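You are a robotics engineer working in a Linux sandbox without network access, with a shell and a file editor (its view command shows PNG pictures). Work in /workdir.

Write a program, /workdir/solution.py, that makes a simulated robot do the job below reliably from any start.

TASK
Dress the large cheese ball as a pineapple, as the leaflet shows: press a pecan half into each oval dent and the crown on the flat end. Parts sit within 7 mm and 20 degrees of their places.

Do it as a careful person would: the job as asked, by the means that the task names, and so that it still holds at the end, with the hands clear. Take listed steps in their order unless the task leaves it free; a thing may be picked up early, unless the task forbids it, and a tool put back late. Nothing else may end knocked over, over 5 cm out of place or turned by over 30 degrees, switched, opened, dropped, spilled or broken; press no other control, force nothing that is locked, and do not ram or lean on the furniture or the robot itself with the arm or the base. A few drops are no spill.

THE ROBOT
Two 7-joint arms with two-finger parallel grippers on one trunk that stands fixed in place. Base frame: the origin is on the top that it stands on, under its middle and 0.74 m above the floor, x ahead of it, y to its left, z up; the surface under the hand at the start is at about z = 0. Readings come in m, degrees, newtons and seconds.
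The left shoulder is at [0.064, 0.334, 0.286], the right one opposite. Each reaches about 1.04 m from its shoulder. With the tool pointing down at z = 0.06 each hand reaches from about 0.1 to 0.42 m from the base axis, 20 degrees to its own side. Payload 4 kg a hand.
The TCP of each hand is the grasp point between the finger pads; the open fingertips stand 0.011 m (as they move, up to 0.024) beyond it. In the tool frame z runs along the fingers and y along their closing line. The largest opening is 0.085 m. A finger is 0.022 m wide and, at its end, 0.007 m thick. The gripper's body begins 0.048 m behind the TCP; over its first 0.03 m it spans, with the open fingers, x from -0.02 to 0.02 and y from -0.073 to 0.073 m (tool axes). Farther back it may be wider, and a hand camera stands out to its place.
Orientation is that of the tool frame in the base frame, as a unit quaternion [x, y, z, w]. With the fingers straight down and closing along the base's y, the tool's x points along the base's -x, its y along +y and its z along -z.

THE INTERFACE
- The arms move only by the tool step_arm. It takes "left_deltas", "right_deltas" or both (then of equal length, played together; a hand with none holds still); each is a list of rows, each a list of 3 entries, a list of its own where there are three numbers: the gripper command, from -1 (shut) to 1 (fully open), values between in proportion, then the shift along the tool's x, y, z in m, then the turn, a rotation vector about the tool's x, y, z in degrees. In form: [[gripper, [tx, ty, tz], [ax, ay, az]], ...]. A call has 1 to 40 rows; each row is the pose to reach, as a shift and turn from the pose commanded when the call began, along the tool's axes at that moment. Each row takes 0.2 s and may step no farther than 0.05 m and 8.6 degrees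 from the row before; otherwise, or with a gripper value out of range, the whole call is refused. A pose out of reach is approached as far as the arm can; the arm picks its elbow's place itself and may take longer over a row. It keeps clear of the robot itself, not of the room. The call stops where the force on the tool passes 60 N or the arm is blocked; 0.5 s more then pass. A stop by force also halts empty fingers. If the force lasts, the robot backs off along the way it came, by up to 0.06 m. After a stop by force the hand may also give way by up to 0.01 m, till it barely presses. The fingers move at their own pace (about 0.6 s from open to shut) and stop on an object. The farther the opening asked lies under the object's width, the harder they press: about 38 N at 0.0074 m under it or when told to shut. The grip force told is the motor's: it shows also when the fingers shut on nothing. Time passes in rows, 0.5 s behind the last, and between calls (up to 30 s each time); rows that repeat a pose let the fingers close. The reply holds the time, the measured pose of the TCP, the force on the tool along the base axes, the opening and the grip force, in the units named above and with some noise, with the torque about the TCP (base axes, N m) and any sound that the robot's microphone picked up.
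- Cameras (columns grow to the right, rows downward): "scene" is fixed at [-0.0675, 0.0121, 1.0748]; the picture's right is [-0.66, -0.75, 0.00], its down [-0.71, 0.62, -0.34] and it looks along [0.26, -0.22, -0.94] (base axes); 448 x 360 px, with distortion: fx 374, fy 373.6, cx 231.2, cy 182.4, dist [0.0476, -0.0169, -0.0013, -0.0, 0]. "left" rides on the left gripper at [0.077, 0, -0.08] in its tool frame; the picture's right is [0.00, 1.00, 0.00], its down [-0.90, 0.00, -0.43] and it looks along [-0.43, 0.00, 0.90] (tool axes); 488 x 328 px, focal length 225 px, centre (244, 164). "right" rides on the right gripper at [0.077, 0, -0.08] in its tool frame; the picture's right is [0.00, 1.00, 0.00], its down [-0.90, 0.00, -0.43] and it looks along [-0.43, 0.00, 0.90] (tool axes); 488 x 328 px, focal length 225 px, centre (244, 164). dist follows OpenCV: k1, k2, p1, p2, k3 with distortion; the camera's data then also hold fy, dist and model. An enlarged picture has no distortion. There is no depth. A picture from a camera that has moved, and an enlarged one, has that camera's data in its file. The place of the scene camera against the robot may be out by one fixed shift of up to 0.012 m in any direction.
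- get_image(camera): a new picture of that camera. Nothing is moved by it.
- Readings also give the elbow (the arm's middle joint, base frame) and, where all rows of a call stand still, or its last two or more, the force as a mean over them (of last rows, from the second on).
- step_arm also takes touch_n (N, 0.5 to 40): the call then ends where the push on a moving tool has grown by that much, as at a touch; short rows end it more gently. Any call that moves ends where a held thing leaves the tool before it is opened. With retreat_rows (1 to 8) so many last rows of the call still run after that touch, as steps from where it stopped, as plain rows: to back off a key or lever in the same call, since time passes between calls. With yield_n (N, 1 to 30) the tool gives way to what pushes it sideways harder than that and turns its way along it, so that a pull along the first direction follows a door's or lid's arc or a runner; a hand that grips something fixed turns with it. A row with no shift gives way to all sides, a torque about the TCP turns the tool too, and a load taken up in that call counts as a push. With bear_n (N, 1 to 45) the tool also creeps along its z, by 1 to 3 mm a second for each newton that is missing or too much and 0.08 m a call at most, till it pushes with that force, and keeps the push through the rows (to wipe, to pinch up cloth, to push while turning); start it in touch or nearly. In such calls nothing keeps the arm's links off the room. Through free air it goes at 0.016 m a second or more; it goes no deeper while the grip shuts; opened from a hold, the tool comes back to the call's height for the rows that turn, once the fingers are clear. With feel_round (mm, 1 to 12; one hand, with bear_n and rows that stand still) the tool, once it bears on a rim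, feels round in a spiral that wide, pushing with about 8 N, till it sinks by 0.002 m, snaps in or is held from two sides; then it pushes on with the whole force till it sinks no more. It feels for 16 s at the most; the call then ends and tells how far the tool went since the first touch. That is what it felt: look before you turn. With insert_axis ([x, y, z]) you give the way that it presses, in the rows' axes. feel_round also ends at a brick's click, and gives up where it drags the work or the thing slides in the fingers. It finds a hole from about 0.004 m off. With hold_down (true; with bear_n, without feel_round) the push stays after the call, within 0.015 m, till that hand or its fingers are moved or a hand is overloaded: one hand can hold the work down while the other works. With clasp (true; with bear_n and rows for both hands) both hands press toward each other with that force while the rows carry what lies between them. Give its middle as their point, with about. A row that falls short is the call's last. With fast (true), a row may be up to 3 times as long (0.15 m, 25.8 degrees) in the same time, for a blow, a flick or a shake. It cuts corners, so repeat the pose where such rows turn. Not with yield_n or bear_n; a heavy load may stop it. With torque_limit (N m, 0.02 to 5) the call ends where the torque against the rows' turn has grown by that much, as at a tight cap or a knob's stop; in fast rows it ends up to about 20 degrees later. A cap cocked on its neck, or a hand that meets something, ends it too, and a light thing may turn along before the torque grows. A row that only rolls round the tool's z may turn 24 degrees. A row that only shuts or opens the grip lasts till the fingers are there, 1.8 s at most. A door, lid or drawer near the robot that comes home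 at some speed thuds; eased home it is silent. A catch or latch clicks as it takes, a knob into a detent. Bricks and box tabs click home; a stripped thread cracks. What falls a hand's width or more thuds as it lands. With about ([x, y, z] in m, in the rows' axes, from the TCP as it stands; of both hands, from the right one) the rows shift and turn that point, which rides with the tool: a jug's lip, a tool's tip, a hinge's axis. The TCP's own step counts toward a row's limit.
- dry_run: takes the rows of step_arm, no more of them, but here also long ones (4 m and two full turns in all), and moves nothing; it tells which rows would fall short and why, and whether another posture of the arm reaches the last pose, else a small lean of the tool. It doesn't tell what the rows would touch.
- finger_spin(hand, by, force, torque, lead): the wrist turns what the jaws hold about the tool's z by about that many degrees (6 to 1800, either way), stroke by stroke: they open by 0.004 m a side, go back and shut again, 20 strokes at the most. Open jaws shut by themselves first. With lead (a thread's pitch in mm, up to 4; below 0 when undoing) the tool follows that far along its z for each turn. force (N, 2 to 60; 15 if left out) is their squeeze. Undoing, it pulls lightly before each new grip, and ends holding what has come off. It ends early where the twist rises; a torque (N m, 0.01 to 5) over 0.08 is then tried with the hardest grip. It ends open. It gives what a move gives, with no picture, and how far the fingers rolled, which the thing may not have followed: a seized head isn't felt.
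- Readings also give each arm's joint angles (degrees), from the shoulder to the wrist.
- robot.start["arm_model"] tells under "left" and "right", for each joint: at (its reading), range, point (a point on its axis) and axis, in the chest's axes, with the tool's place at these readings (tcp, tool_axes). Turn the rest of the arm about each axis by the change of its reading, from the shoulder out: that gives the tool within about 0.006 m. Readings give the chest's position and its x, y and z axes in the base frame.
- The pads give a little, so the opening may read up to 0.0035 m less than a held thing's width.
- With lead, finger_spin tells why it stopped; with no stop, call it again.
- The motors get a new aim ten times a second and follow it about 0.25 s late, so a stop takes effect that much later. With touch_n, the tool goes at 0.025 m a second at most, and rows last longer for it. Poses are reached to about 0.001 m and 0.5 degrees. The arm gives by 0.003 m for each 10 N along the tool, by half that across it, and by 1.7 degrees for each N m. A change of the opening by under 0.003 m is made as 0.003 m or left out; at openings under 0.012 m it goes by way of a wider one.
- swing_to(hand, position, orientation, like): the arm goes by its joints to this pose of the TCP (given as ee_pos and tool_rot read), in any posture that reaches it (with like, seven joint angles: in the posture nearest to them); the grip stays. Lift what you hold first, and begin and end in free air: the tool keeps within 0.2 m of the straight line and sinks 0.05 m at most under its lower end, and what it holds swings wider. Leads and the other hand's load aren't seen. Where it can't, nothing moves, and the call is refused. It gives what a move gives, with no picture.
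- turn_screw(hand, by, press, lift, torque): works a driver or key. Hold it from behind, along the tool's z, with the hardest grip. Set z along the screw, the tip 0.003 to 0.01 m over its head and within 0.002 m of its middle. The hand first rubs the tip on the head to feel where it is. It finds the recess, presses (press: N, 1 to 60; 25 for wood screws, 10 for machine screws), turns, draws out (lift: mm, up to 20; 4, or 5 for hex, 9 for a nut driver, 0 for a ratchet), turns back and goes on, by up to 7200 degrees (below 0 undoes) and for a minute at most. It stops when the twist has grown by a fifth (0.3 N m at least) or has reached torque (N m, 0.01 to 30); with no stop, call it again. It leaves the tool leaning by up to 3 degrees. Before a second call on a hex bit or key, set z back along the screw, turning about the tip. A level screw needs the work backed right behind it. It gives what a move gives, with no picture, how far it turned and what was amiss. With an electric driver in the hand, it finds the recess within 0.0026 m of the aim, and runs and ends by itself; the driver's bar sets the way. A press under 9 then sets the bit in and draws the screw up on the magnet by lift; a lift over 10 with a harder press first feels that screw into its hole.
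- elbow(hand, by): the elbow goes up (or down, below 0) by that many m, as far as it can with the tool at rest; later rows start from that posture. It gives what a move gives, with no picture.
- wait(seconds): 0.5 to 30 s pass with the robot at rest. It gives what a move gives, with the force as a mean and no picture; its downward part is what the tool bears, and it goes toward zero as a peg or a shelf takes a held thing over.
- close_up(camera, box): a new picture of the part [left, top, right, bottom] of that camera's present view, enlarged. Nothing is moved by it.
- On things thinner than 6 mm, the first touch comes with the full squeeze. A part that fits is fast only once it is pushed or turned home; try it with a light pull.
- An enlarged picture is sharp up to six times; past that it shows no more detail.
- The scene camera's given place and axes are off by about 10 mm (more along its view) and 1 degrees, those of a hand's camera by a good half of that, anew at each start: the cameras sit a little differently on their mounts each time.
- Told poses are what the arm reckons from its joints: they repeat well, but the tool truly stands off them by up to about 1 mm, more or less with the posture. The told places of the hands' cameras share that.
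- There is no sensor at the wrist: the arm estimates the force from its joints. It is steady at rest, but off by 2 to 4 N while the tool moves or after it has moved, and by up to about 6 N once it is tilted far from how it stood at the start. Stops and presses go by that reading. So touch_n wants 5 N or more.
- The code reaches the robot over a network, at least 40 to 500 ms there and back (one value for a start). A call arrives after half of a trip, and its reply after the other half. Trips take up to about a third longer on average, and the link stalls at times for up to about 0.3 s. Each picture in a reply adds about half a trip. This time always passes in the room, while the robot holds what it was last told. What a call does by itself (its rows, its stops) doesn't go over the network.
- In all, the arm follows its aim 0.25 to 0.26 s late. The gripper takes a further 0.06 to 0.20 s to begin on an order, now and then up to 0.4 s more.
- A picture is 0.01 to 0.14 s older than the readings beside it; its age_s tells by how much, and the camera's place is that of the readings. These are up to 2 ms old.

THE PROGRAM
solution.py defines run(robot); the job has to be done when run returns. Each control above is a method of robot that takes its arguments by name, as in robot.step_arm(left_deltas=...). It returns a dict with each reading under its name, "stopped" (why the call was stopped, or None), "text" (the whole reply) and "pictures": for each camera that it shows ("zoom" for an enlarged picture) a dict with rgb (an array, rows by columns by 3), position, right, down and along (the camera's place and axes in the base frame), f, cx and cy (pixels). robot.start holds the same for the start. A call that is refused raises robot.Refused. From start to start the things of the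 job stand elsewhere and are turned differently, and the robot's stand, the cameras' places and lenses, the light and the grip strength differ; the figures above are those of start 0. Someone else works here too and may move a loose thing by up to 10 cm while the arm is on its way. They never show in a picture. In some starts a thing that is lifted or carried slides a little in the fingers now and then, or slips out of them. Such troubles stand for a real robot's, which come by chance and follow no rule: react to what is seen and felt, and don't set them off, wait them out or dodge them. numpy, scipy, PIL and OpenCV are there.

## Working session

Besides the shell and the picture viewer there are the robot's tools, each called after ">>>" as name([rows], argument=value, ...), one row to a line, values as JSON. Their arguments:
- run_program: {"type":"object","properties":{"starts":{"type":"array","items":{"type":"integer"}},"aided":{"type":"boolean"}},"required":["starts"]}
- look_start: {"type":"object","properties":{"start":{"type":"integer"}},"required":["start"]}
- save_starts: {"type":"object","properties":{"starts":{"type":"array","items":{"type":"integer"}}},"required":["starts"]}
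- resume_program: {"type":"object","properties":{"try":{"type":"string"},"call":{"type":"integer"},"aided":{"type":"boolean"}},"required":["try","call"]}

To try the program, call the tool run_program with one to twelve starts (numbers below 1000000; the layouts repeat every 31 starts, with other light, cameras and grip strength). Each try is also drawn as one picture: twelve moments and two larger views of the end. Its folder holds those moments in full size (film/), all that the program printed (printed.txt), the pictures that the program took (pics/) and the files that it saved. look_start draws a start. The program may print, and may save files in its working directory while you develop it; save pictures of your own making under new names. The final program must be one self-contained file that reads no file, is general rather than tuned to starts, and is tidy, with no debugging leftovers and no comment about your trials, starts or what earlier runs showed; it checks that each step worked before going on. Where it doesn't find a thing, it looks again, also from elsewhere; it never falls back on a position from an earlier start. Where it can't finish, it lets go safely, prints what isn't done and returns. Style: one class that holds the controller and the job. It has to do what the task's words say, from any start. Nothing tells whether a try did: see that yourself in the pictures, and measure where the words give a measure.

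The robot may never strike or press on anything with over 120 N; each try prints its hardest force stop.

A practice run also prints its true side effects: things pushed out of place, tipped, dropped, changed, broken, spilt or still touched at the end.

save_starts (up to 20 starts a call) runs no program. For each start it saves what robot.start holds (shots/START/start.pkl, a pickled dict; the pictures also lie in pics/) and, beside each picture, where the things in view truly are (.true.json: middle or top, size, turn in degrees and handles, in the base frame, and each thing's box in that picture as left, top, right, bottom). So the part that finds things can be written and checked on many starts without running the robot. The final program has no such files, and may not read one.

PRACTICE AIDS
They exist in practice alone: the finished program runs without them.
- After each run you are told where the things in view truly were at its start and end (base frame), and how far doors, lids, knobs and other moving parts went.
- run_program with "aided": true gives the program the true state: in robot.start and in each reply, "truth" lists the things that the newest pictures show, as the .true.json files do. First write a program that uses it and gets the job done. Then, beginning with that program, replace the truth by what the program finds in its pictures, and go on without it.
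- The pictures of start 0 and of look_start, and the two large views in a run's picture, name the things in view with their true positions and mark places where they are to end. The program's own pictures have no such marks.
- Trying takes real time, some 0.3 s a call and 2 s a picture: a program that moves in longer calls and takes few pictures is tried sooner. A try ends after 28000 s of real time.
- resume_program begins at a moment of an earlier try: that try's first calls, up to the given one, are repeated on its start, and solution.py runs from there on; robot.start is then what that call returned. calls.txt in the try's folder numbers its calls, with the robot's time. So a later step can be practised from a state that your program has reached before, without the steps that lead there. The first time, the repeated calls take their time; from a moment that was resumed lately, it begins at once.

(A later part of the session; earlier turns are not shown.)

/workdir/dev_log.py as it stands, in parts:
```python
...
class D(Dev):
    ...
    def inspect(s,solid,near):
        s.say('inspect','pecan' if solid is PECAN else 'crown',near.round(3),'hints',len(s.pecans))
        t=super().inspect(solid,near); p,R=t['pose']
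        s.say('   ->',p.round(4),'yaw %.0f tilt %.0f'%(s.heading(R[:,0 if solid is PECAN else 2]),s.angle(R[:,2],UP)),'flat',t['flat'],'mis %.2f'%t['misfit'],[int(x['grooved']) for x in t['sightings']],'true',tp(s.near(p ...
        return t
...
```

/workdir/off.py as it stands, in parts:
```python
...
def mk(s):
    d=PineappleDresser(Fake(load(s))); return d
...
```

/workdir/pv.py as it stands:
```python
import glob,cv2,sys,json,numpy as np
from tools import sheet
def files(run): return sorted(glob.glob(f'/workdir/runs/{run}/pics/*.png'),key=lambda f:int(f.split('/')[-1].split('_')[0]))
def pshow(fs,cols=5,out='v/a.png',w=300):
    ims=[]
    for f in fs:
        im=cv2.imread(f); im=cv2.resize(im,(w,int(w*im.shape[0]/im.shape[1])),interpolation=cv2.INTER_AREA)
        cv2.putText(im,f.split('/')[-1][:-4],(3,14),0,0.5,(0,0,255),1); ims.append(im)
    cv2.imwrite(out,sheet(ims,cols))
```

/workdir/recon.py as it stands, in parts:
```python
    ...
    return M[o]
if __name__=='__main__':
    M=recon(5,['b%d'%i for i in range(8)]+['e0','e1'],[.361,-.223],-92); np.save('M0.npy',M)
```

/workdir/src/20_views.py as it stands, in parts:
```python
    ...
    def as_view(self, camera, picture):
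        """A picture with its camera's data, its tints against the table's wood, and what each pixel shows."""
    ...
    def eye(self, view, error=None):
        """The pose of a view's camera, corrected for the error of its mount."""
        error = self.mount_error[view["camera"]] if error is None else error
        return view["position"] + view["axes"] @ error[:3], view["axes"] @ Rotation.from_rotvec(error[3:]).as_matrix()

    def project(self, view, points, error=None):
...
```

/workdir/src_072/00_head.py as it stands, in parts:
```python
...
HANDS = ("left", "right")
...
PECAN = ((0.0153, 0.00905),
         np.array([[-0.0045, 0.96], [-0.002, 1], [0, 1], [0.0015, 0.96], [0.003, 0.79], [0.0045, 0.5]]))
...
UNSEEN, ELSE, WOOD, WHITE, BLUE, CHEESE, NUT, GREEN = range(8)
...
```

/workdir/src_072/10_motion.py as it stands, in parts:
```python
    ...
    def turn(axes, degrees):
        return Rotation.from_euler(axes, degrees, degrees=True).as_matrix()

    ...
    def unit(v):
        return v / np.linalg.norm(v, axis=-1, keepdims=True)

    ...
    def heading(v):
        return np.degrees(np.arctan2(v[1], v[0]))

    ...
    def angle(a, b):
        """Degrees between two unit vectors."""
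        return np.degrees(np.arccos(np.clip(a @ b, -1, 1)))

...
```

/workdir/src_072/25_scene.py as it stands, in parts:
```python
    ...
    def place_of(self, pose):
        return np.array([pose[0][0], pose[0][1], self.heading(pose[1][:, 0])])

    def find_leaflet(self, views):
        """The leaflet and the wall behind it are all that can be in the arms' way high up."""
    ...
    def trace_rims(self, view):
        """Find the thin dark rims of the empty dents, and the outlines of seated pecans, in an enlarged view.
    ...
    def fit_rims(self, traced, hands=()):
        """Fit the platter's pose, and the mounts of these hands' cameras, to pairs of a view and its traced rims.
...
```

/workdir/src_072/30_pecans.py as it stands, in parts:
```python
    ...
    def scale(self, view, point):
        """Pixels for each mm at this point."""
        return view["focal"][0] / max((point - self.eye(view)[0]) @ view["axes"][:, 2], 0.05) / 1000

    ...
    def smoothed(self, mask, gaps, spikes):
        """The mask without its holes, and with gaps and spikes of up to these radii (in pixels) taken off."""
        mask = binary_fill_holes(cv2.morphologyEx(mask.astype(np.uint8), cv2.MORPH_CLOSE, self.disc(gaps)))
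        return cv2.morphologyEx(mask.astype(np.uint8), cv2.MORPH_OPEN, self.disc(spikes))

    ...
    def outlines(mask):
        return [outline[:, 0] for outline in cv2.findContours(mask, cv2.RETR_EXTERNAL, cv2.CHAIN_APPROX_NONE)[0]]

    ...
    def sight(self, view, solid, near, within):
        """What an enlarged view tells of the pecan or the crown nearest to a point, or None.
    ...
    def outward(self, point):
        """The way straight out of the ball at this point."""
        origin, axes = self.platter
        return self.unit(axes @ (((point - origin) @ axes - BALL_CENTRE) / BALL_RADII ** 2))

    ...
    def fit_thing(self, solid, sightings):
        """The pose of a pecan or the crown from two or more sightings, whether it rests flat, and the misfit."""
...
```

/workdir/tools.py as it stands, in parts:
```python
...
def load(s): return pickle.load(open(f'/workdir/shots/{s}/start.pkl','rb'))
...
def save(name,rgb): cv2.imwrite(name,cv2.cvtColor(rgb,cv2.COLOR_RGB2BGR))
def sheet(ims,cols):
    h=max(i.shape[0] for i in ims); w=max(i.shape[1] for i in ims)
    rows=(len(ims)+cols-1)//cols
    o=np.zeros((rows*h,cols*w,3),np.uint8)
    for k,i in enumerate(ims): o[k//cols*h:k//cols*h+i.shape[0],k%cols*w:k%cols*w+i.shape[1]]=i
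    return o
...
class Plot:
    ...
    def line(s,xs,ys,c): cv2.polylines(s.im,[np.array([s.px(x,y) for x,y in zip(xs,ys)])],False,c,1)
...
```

View /workdir/v/a.png

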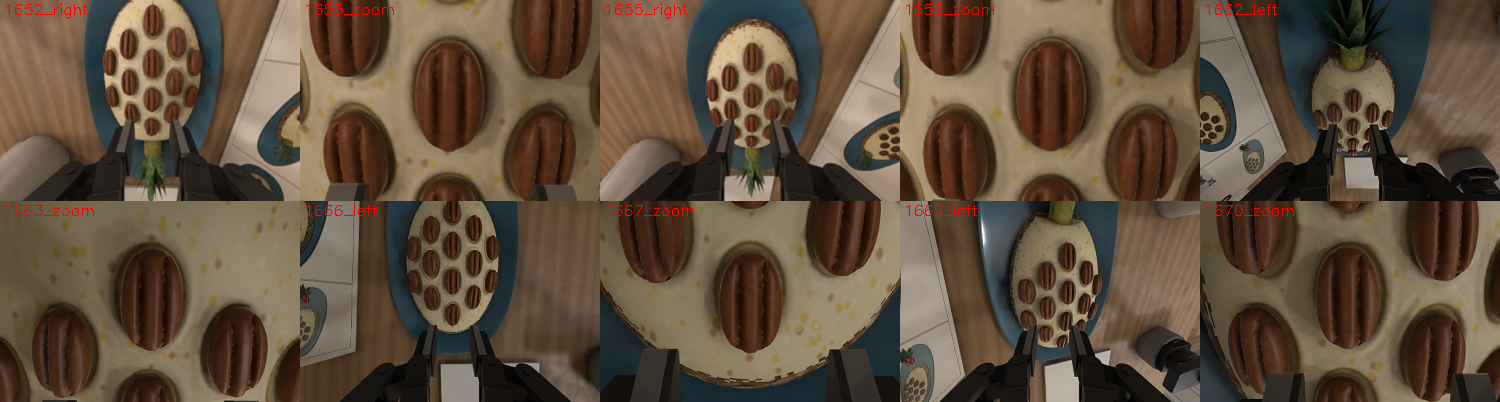

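```bash
cd /workdir && python3 - <<'E'
from pv import *
f=files('072_start129')
num=lambda x:int(x.split('/')[-1].split('_')[0])
z=[x for x in f if 'zoom' in x and 1470<num(x)<1860]
print(len(z)); pshow(z[:60],10,'v/a.png',190)
E
```

```text
52
```

View /workdir/v/a.png

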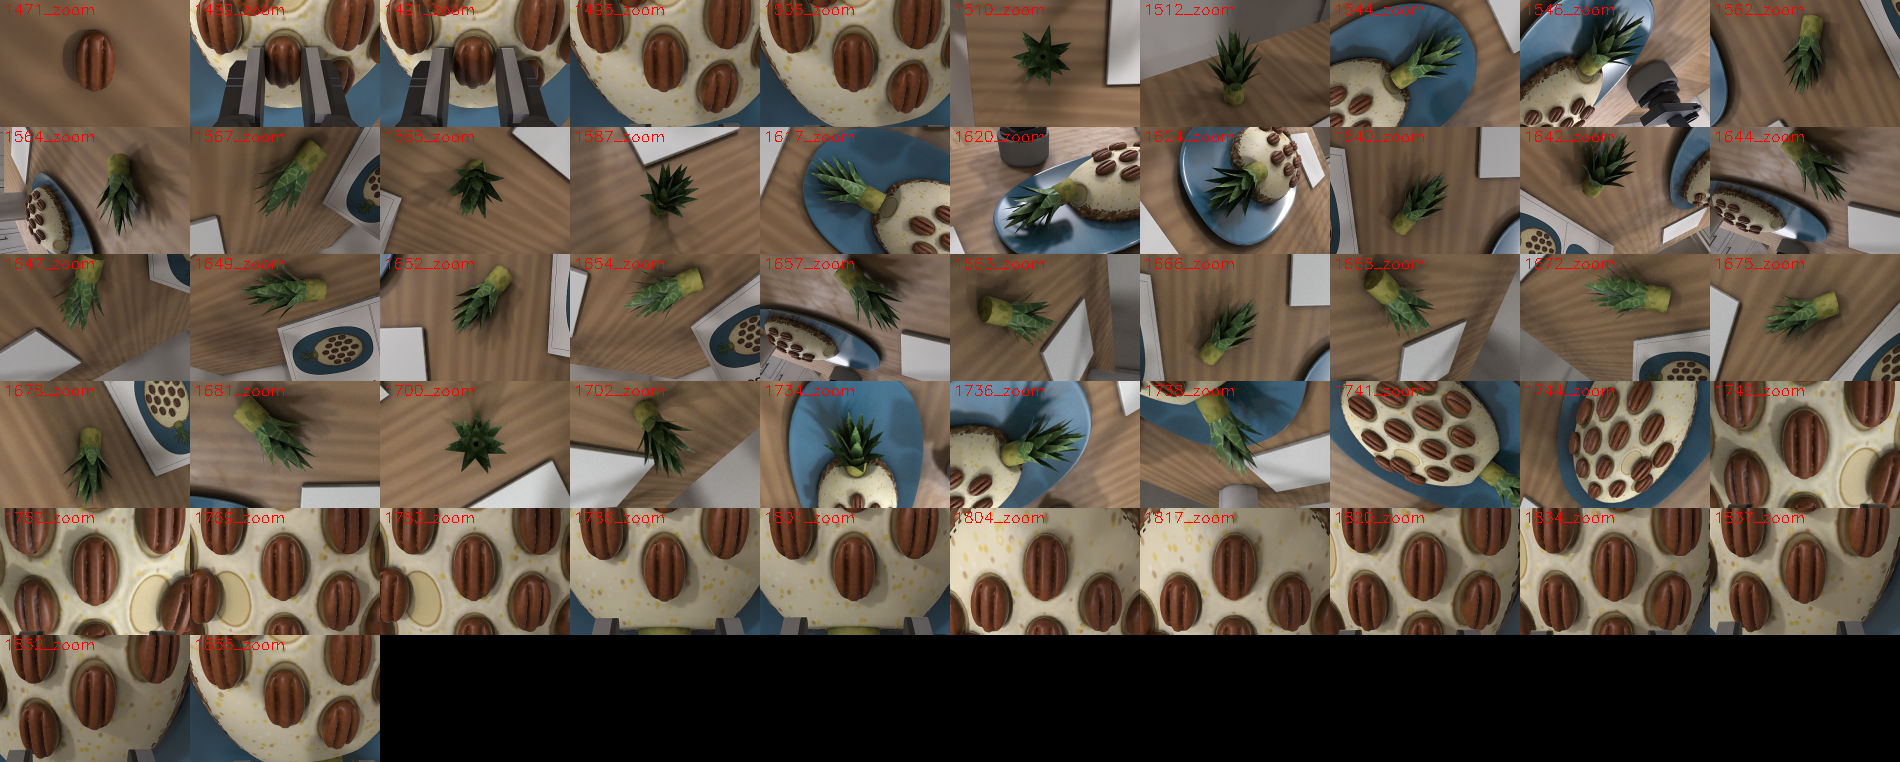

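```bash
cd /workdir && python3 - <<'E'
from pv import *
f=files('072_start129')
num=lambda x:int(x.split('/')[-1].split('_')[0])
z=[x for x in f if 'zoom' in x and 1965<num(x)<2420]
print(len(z)); pshow(z[:80],10,'v/a.png',190)
E
```

```text
73
```

View /workdir/v/a.png

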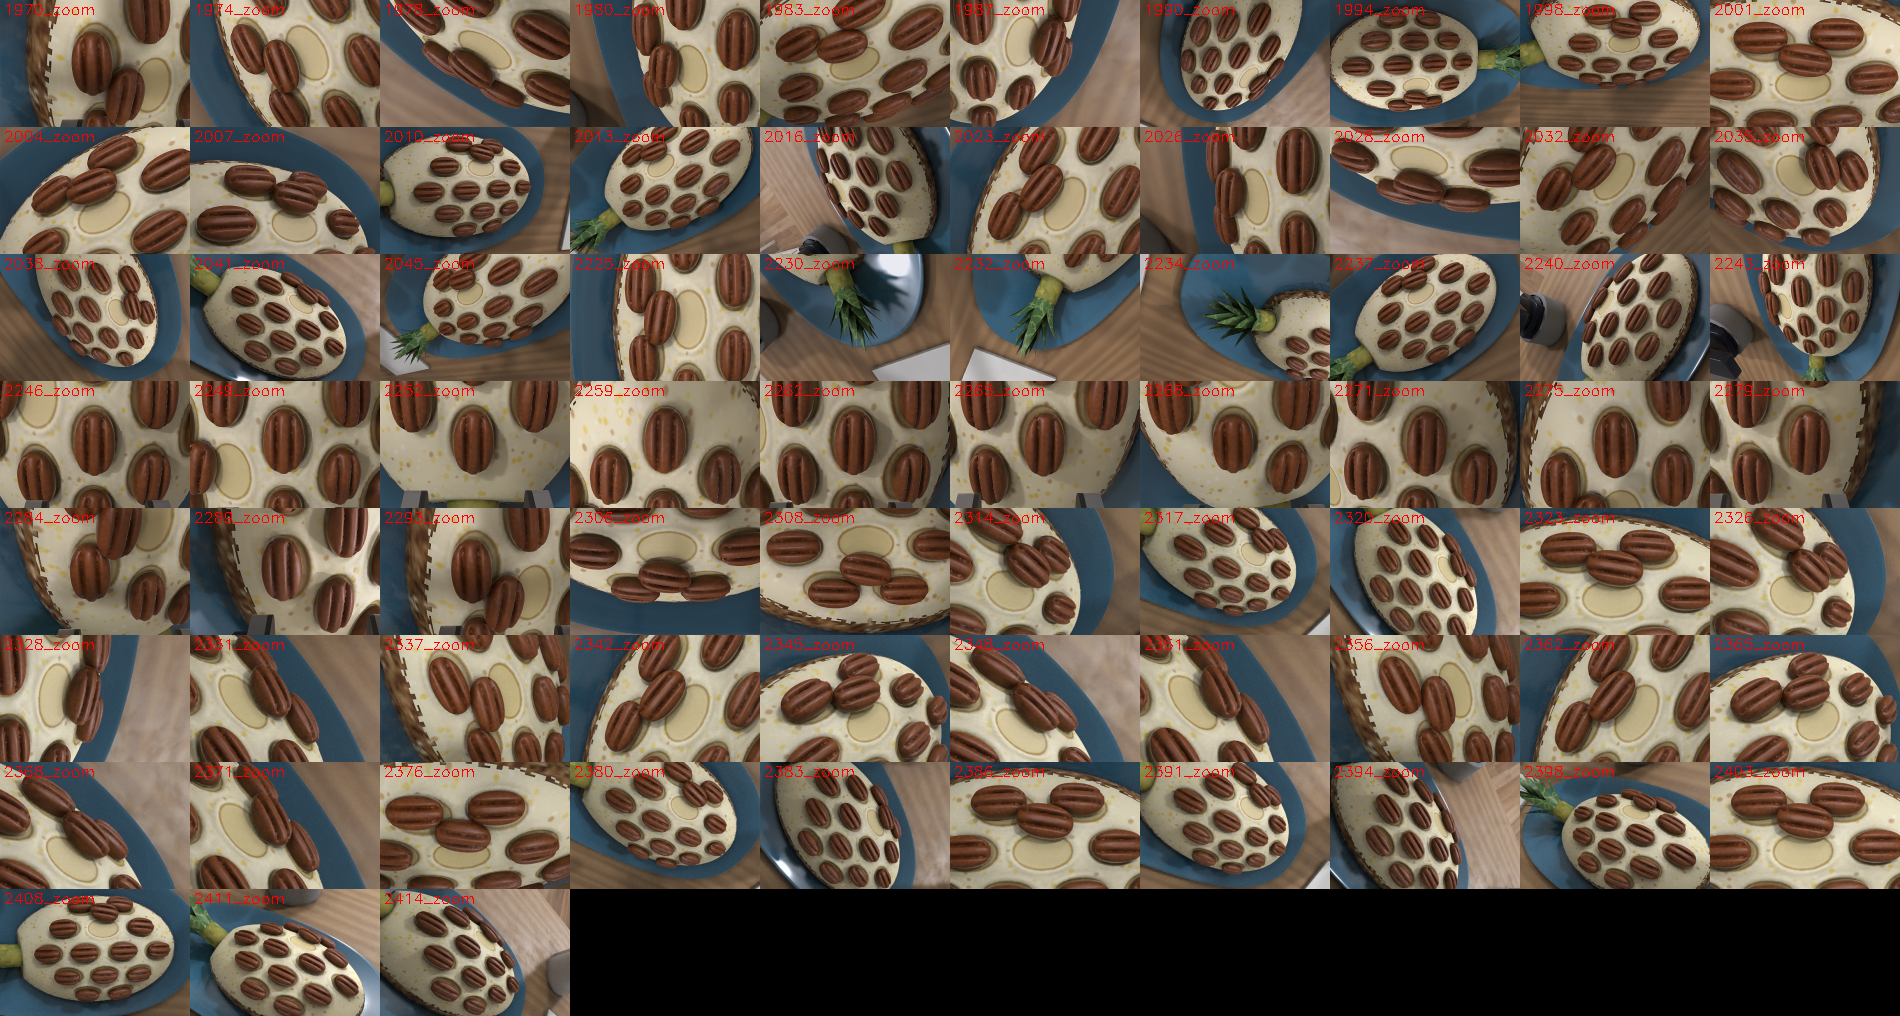

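>>> save_starts(starts=[129])

```text
shots/129: start.pkl, pics/000_scene.true.json, pics/000_right.true.json, pics/000_left.true.json
```

```bash
cd /workdir; cat off.py | head -50; cat dev_base.py; cat dev21.py; cat runs/072_start129/pics/007_zoom.json
```

```text
from tools import *
import subprocess; subprocess.run('cat src/[0-8]*.py > sol_core.py',shell=True,cwd='/workdir')
from sol_core import *
np.set_printoptions(suppress=True,precision=3,linewidth=170)
class Fake:
    def __init__(s,o): s.start=o
def mk(s):
    d=PineappleDresser(Fake(load(s))); return d
def tleaf(d,s):
    lf=[t for t in truth(s) if t['name']=='leaflet']
    if not lf: return None
    lf=lf[0]; Rl=d.turn('z',lf['yaw']+90); return (np.r_[lf['centre'][:2],0]-Rl[:,0]*.0925,Rl)
def tplat(d,s):
    b=[t for t in truth(s) if t['name']=='large cheese ball']
    return (np.r_[b[0]['centre'][:2],0],d.turn('z',b[0]['yaw'])) if b else None
def restore(run,n,d=None):
    o=vp(run,n); s=int(run.split('start')[1])%31; d=d or mk(s)
    d.wood=o['wood']; d.mount_error=o['mount']; d.platter=o['platter']; d.leaflet=o['leaflet']; d.filled=o['filled']; d.state=o['state']
    v=d.as_view(o['camera'],o['pic']); return d,v,o

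import pickle, sys, time, traceback
np.set_printoptions(suppress=True,precision=4,linewidth=160)
class Spy:
    def __init__(s,r): s.r=r; s.start=r.start; s.Refused=r.Refused; s.n=0; s.truth=r.start.get('truth'); s.pic=None; s.calls=0
    def __getattr__(s,k):
        def f(**a):
            o=getattr(s.r,k)(**a); s.calls+=1
            if o.get('pictures'):
                s.truth=o.get('truth'); s.pic=list(o['pictures'].values())[0]; s.n+=1
            if 'sound' in o['text'].lower() or 'thud' in o['text'].lower(): print('   SOUND',[l for l in o['text'].split('\n') if 'sound' in l.lower() or 'thud' in l.lower()])
            return o
        return f
class Dev(PineappleDresser):
    keep=True
    def __init__(s,robot): super().__init__(Spy(robot))
    def photo(s,camera,point=None,radius=None):
        v=super().photo(camera,point,radius); v['n']=s.robot.n; v['truth']=s.robot.truth
        if s.keep:
            p=dict(s.robot.pic); p['rgb']=cv2.imencode('.png',p['rgb'])[1]
            pickle.dump(dict(pic=p,camera=camera,point=point,radius=radius,truth=s.robot.truth,mount=dict(s.mount_error),platter=s.platter,leaflet=s.leaflet,filled=set(s.filled),wood=dict(s.wood),state={k:v for k,v in s.state.items() if k not in('pictures','truth','text','arm_model')},call=s.robot.calls),open('v%03d.pkl'%s.robot.n,'wb'))
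        return v
    def swing(s,h,pose,q):
        q0=s.joints(h)
        try: super().swing(h,pose,q)
        finally:
            dq=np.degrees(s.joints(h)-q)
            if np.abs(dq).max()>15: print('  SWING DEVIATES call',s.robot.calls,h,'from',np.degrees(q0).round(1),'like',np.degrees(q).round(1),'got',np.degrees(s.joints(h)).round(1),pose[0])
    def log(s,h,tag=''):
        o=s.state; p,R=s.pose(h)
        print(tag,'dev',((s.aim[h][0]-p)@R*1e3).round(1),'F',(np.array(o[h+'_contact_force'])@R).round(1),'w',o[h+'_grip_width'],'gf',o[h+'_grip_force'],o['stopped'] or '')
    def near(s,p,name='pecan half'):
        T=[t for t in s.robot.truth or [] if t['name']==name]
        if not T: return None
        return min(T,key=lambda t:np.linalg.norm(np.array(t['centre'])-p))
class E(D):
    drop=False
    def seat_pecan(s,index):
        if not s.drop: return super().seat_pecan(index)
        hand=s.held['hand']; plan,_=s.hover_at_ball(lambda: s.seating_plan(hand,index)); hover,_,tool=plan['poses']
        A=s.on_ball(DENTS[index])[1]; r=s.rng
        s.glide(hand,(tool[0]+A@[r.uniform(-.004,.004),-np.sign(A[2,1])*r.uniform(0,.004),.004],tool[1]))
        s.held=None; s.set_opening(hand,.032); s.withdraw(hand,hover); s.drop=False
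    def dragtest(s,p):
        t=s.inspect(PECAN,p); a=s.near(t['pose'][0]); s.tried.append(t['pose'][0]); s.drag_pecan(t); want=s.pecans[-1]
        s.photo(s.active); b=s.near(want); s.say('DRAGGED',a['centre'],a['tilt'],'moved',((np.array(b['centre'])-a['centre'])*1e3).round(),b['tilt'],'wanted',((want-t['pose'][0])*1e3).round())
def run(robot):
    so=sys.stdout; sys.stdout=open('log.txt','w'); s=E(robot); s.deadline=420
    s.rng=np.random.default_rng(int(abs(robot.start['left_ee_pos'][0])*1e5))
    T=np.array([t['centre'] for t in robot.start['truth'] if t['name']=='pecan half'])
    try:
        s.get_bearings(); s.attempt(s.calibrate)
        for p in sorted(T,key=lambda p:abs(p[2]-.0101)+.01*min(s.to_platter_rim(p),.2))[:3]: s.attempt(s.dragtest,p)
        s.drop=True; index=int(s.rng.choice([10,11,12,13]))
        for _ in range(5):
            if s.drop and s.has_time(): s.attempt(s.fill_dent,index)
        s.look_at_flank(int(np.sign(DENTS[index][1])))
        for _ in range(2):
            F=[p for p in s.pecans if s.to_platter_rim(p)<0 and not s.lies_on_ball(p)]
            if F: s.attempt(s.dragtest,F[0])
    except Exception: traceback.print_exc(file=sys.stdout); traceback.print_exc(file=so)
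    sys.stdout.close(); sys.stdout=so
{"position": [0.1784, 0.0833, 0.2563], "right": [0.865, 0.5017, -0.0013], "down": [0.4856, -0.8367, 0.2531], "along": [0.1259, -0.2197, -0.9674], "f": 428.7, "cx": 212.4, "cy": 247.2, "age_s": 0.112}
```

```bash
cd /workdir && cat > r129.py <<'E'
from off import *
from pv import files,pshow
import os
num=lambda x:int(x.split('/')[-1].split('_')[0])
F=files('072_start129')
def pic(f):
    p=json.load(open(f[:-3]+'json')); p['rgb']=cv2.cvtColor(cv2.imread(f),cv2.COLOR_BGR2RGB); return p
def cam(f,st):
    c=f.split('_')[-1][:-4]
    if c!='zoom': return c
    # the camera of the last whole picture with about the same place, else by focal/wood
    P=np.array(json.load(open(f[:-3]+'json'))['position']); i=F.index(f)
    for g in F[i::-1]:
        if 'zoom' not in g and 'scene' not in g: return g.split('_')[-1][:-4]
d=mk(129)
for c,p in d.robot.start['pictures'].items(): d.as_view(c,p)
d.platter=(np.array([.191,.047,0]),d.turn('z',-88))
if os.path.exists('r129.pkl'): d.mount_error,d.platter,d.leaflet=pickle.load(open('r129.pkl','rb'))
else:
    d.find_leaflet([d.as_view(c,p) for c,p in d.robot.start['pictures'].items()])
    Z=[f for f in F if 'zoom' in f][:8]; V=[d.as_view(cam(f,0),pic(f)) for f in Z]
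    print([v['camera'] for v in V])
    print(d.fit_rims([(v,d.trace_rims(v)) for v in V],HANDS)); d.calibrated=True
    print(d.fit_rims([(v,d.trace_rims(v)) for v in V],HANDS),d.place_of(d.platter))
    pickle.dump((d.mount_error,d.platter,d.leaflet),open('r129.pkl','wb'))
d.calibrated=True
TRUE=np.array([.147,.096,.053])
def cluster():
    out=[]
    for f in F:
        if 'zoom' in f and num(f)>1965:
            p=pic(f); v=d.as_view(cam(f,0),p); v['f']=f; v['rgb']=p['rgb']
            u=d.project(v,TRUE); h,w=v['kinds'].shape
            if d.scale(v,TRUE)>3.5 and np.linalg.norm(u-[w/2,h/2])<14*d.scale(v,TRUE): out.append(v)
    return out
if __name__=='__main__':
    V=cluster(); print(len(V)); pickle.dump(V,open('cl129.pkl','wb'))
E
python3 r129.py
```

```text
['right', 'right', 'right', 'right', 'left', 'left', 'left', 'left']
0.24071873893402407
0.23849151957771597 [  0.192   0.048 -88.084]
106/workdir/sol_core.py:143: RuntimeWarning: invalid value encountered in divide
  return v / np.linalg.norm(v, axis=-1, keepdims=True)
```

```bash
cd /workdir && cat > cut.py <<'E'
from r129 import *
from scipy.ndimage import maximum_filter1d
V=pickle.load(open('cl129.pkl','rb'))
def nut_mask(self, view, per_mm):
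    mask = self.smoothed(view["kinds"] == NUT, 0.8 * per_mm, 2.5 * per_mm)
    around = cv2.GaussianBlur(mask.astype(np.float32), (0, 0), 2 * per_mm)
    whole=mask.copy()
    for outline in self.outlines(mask):
        hollow = around[outline[:, 1], outline[:, 0]] - 0.5
        for notch in np.flatnonzero((hollow > 0.1) & (hollow == maximum_filter1d(hollow, int(8 * per_mm), mode="wrap"))):
            steps = np.abs(np.arange(len(outline)) - notch)
            chords = outline - outline[notch]
            inside = whole[tuple((outline[notch] + chords // 2).T[::-1])] & whole[tuple((outline[notch] + chords // 4).T[::-1])]
            cost = np.linalg.norm(chords, axis=1) / per_mm - 30 * hollow
            cost[(np.minimum(steps, len(outline) - steps) < 30 * per_mm) | (inside == 0)] = np.inf
            if cost.min() < 20:
                cv2.line(mask, outline[notch].tolist(), outline[cost.argmin()].tolist(), 0, 2)
    return mask
if __name__=='__main__':
    ims=[]
    for v in V[:48]:
        pm=d.scale(v,TRUE); m=nut_mask(d,v,pm); im=v['rgb'].copy()
        cv2.drawContours(im,[o[:,None] for o in d.outlines(m)],-1,(0,255,0),2)
        im=cv2.resize(im,(240,161),interpolation=cv2.INTER_AREA)
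        cv2.putText(im,'%d %.0f'%(num(v['f']),d.angle(d.unit(d.eye(v)[0]-TRUE),d.outward(TRUE))),(3,14),0,.5,(0,0,255),1); ims.append(im)
    save('v/a.png',sheet(ims,8))
E
python3 cut.py
```

```text
(no output)
```

View /workdir/v/a.png

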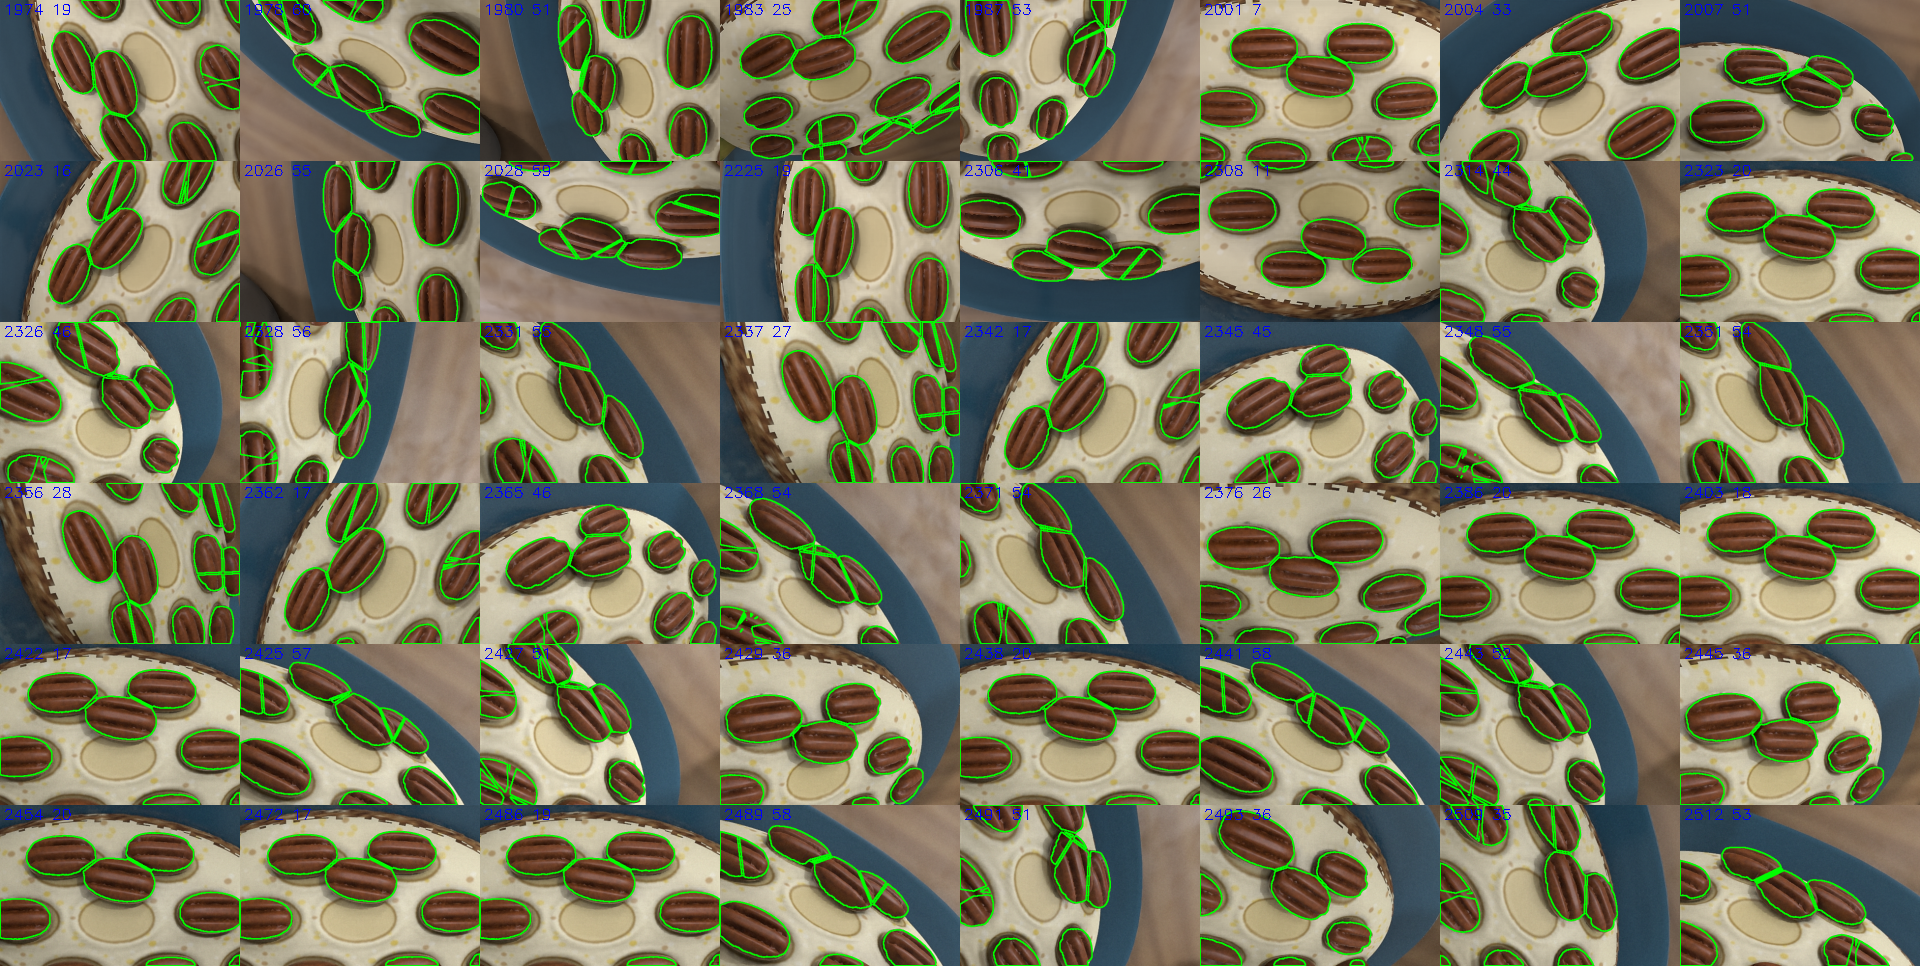

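```bash
cd /workdir && cat > cut.py <<'E'
from r129 import *
V=pickle.load(open('cl129.pkl','rb'))
class N(PineappleDresser):
    def neck(self, outline, mask, per_mm):
        """The ends of the shortest cut through a patch from one of its notches, or nothing."""
        around = cv2.GaussianBlur(mask.astype(np.float32), (0, 0), 2 * per_mm, borderType=cv2.BORDER_CONSTANT)
        hollow = around[outline[:, 1], outline[:, 0]] - 0.5
        notches = np.flatnonzero(hollow > 0.08)
        steps = np.abs(np.arange(len(outline)) - notches[:, None])
        chords = outline - outline[notches, None]
        cost = np.linalg.norm(chords, axis=-1) / per_mm - 20 * (hollow + hollow[notches, None])
        cost[np.minimum(steps, len(outline) - steps) < 35 * per_mm] = np.inf
        for part in (2, 4):
            cost[mask[tuple((outline[notches, None] + chords // part).T[::-1])].T == 0] = np.inf
        if not (cost < 20).any():
            return []
        first, second = np.unravel_index(cost.argmin(), cost.shape)
        return outline[[notches[first], second]].tolist()

    def nut_mask(self, view, per_mm):
        """The nut-coloured patches, those of touching pecans cut apart at their necks."""
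        mask = self.smoothed(view["kinds"] == NUT, 0.8 * per_mm, 2.5 * per_mm)
        for _ in range(3):
            for outline in self.outlines(mask):
                if cv2.contourArea(cv2.convexHull(outline)) > 600 * per_mm ** 2:
                    for ends in self.neck(outline, mask, per_mm),:
                        if ends: cv2.line(mask, *ends, 0, 2)
        return mask
o=d; d=N.__new__(N); d.__dict__=o.__dict__
if __name__=='__main__':
    ims=[]
    for v in V[:48]:
        pm=d.scale(v,TRUE); m=d.nut_mask(v,pm); im=v['rgb'].copy()
        cv2.drawContours(im,[o[:,None] for o in d.outlines(m)],-1,(0,255,0),2)
        im=cv2.resize(im,(240,161),interpolation=cv2.INTER_AREA)
        cv2.putText(im,'%d %.0f'%(num(v['f']),d.angle(d.unit(d.eye(v)[0]-TRUE),d.outward(TRUE))),(3,14),0,.5,(0,0,255),1); ims.append(im)
    save('v/a.png',sheet(ims,8))
    S=[(v,d.sight(v,PECAN,TRUE,.014)) for v in V]; off=lambda v:d.angle(d.unit(d.eye(v)[0]-TRUE),d.outward(TRUE))
    print(sum(s is not None for v,s in S),len(S))
    rng=np.random.default_rng(0)
    for lim in (90,45):
        G=[(v,s) for v,s in S if s and off(v)<lim]; k=0
        while k<12:
            a=[G[i] for i in rng.choice(len(G),3,replace=False)]
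            if min(d.angle(a[i][1]['ray'],a[j][1]['ray']) for i,j in((0,1),(0,2),(1,2)))<(30 if lim==90 else 22): continue
            k+=1; t=d.fit_thing(PECAN,[s for v,s in a]); p,R=t['pose']
            print(lim,[round(off(v)) for v,s in a],((p-TRUE)*1e3).round(1),'yaw %.0f'%(d.heading(R[:,0])%180),'tilt %.0f'%d.angle(R[:,2],d.outward(TRUE)),t['flat'],'%.2f'%t['misfit'])
E
python3 cut.py
```

```text
106 106
90 [55, 20, 51] [-0.2 -0.9  3.8] yaw 85 tilt 30 False 1.28
90 [55, 36, 15] [ 0.2 -0.2  1.1] yaw 83 tilt 17 False 1.11
90 [55, 21, 25] [0.  0.3 1.3] yaw 85 tilt 19 False 0.73
90 [49, 57, 26] [ 0.2 -0.5  2.4] yaw 83 tilt 31 False 2.27
90 [47, 16, 59] [-0.4 -0.3  0.7] yaw 82 tilt 18 False 1.51
90 [36, 51, 17] [-0.4 -1.3  3.5] yaw 84 tilt 36 False 1.29
90 [46, 51, 26] [-1.6 -1.7  2. ] yaw 80 tilt 39 False 1.67
90 [57, 47, 17] [ 0.   0.2 -0.6] yaw 80 tilt 9 True 0.86
90 [60, 25, 20] [ 0.3 -0.4  0.9] yaw 83 tilt 16 False 0.56
90 [16, 47, 28] [-0.5 -0.3 -0.2] yaw 80 tilt 15 False 0.37
90 [52, 19, 60] [ 0.1 -0.8  3.3] yaw 84 tilt 29 False 1.16
90 [49, 55, 25] [-1.9 -0.3  3.3] yaw 86 tilt 37 False 3.99
45 [36, 33, 7] [ 0.5 -0.1 -0.5] yaw 81 tilt 9 True 0.43
45 [24, 7, 17] [ 0.7 -0.2 -0.6] yaw 80 tilt 9 True 0.33
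45 [21, 25, 37] [ 0.6 -0.  -0.5] yaw 80 tilt 9 True 0.38
45 [28, 25, 36] [-0.6 -0.2  0.2] yaw 80 tilt 13 False 0.34
45 [20, 24, 25] [ 0.7 -0.2 -0.5] yaw 80 tilt 9 True 0.42
45 [24, 6, 20] [ 0.6 -0.3 -0.7] yaw 80 tilt 9 True 0.34
45 [33, 26, 7] [ 0.7 -0.3 -0.3] yaw 80 tilt 9 True 0.51
45 [41, 17, 25] [ 0.5 -0.4 -0.5] yaw 80 tilt 9 True 0.53
45 [17, 25, 36] [ 0.7 -0.1 -0.3] yaw 80 tilt 9 True 0.39
45 [37, 25, 36] [ 0.6 -0.1 -0.4] yaw 81 tilt 9 True 0.47
45 [24, 15, 44] [ 0.3 -0.5 -1. ] yaw 80 tilt 9 True 2.91
45 [24, 33, 7] [ 0.6 -0.2 -0.6] yaw 80 tilt 9 True 0.43
```

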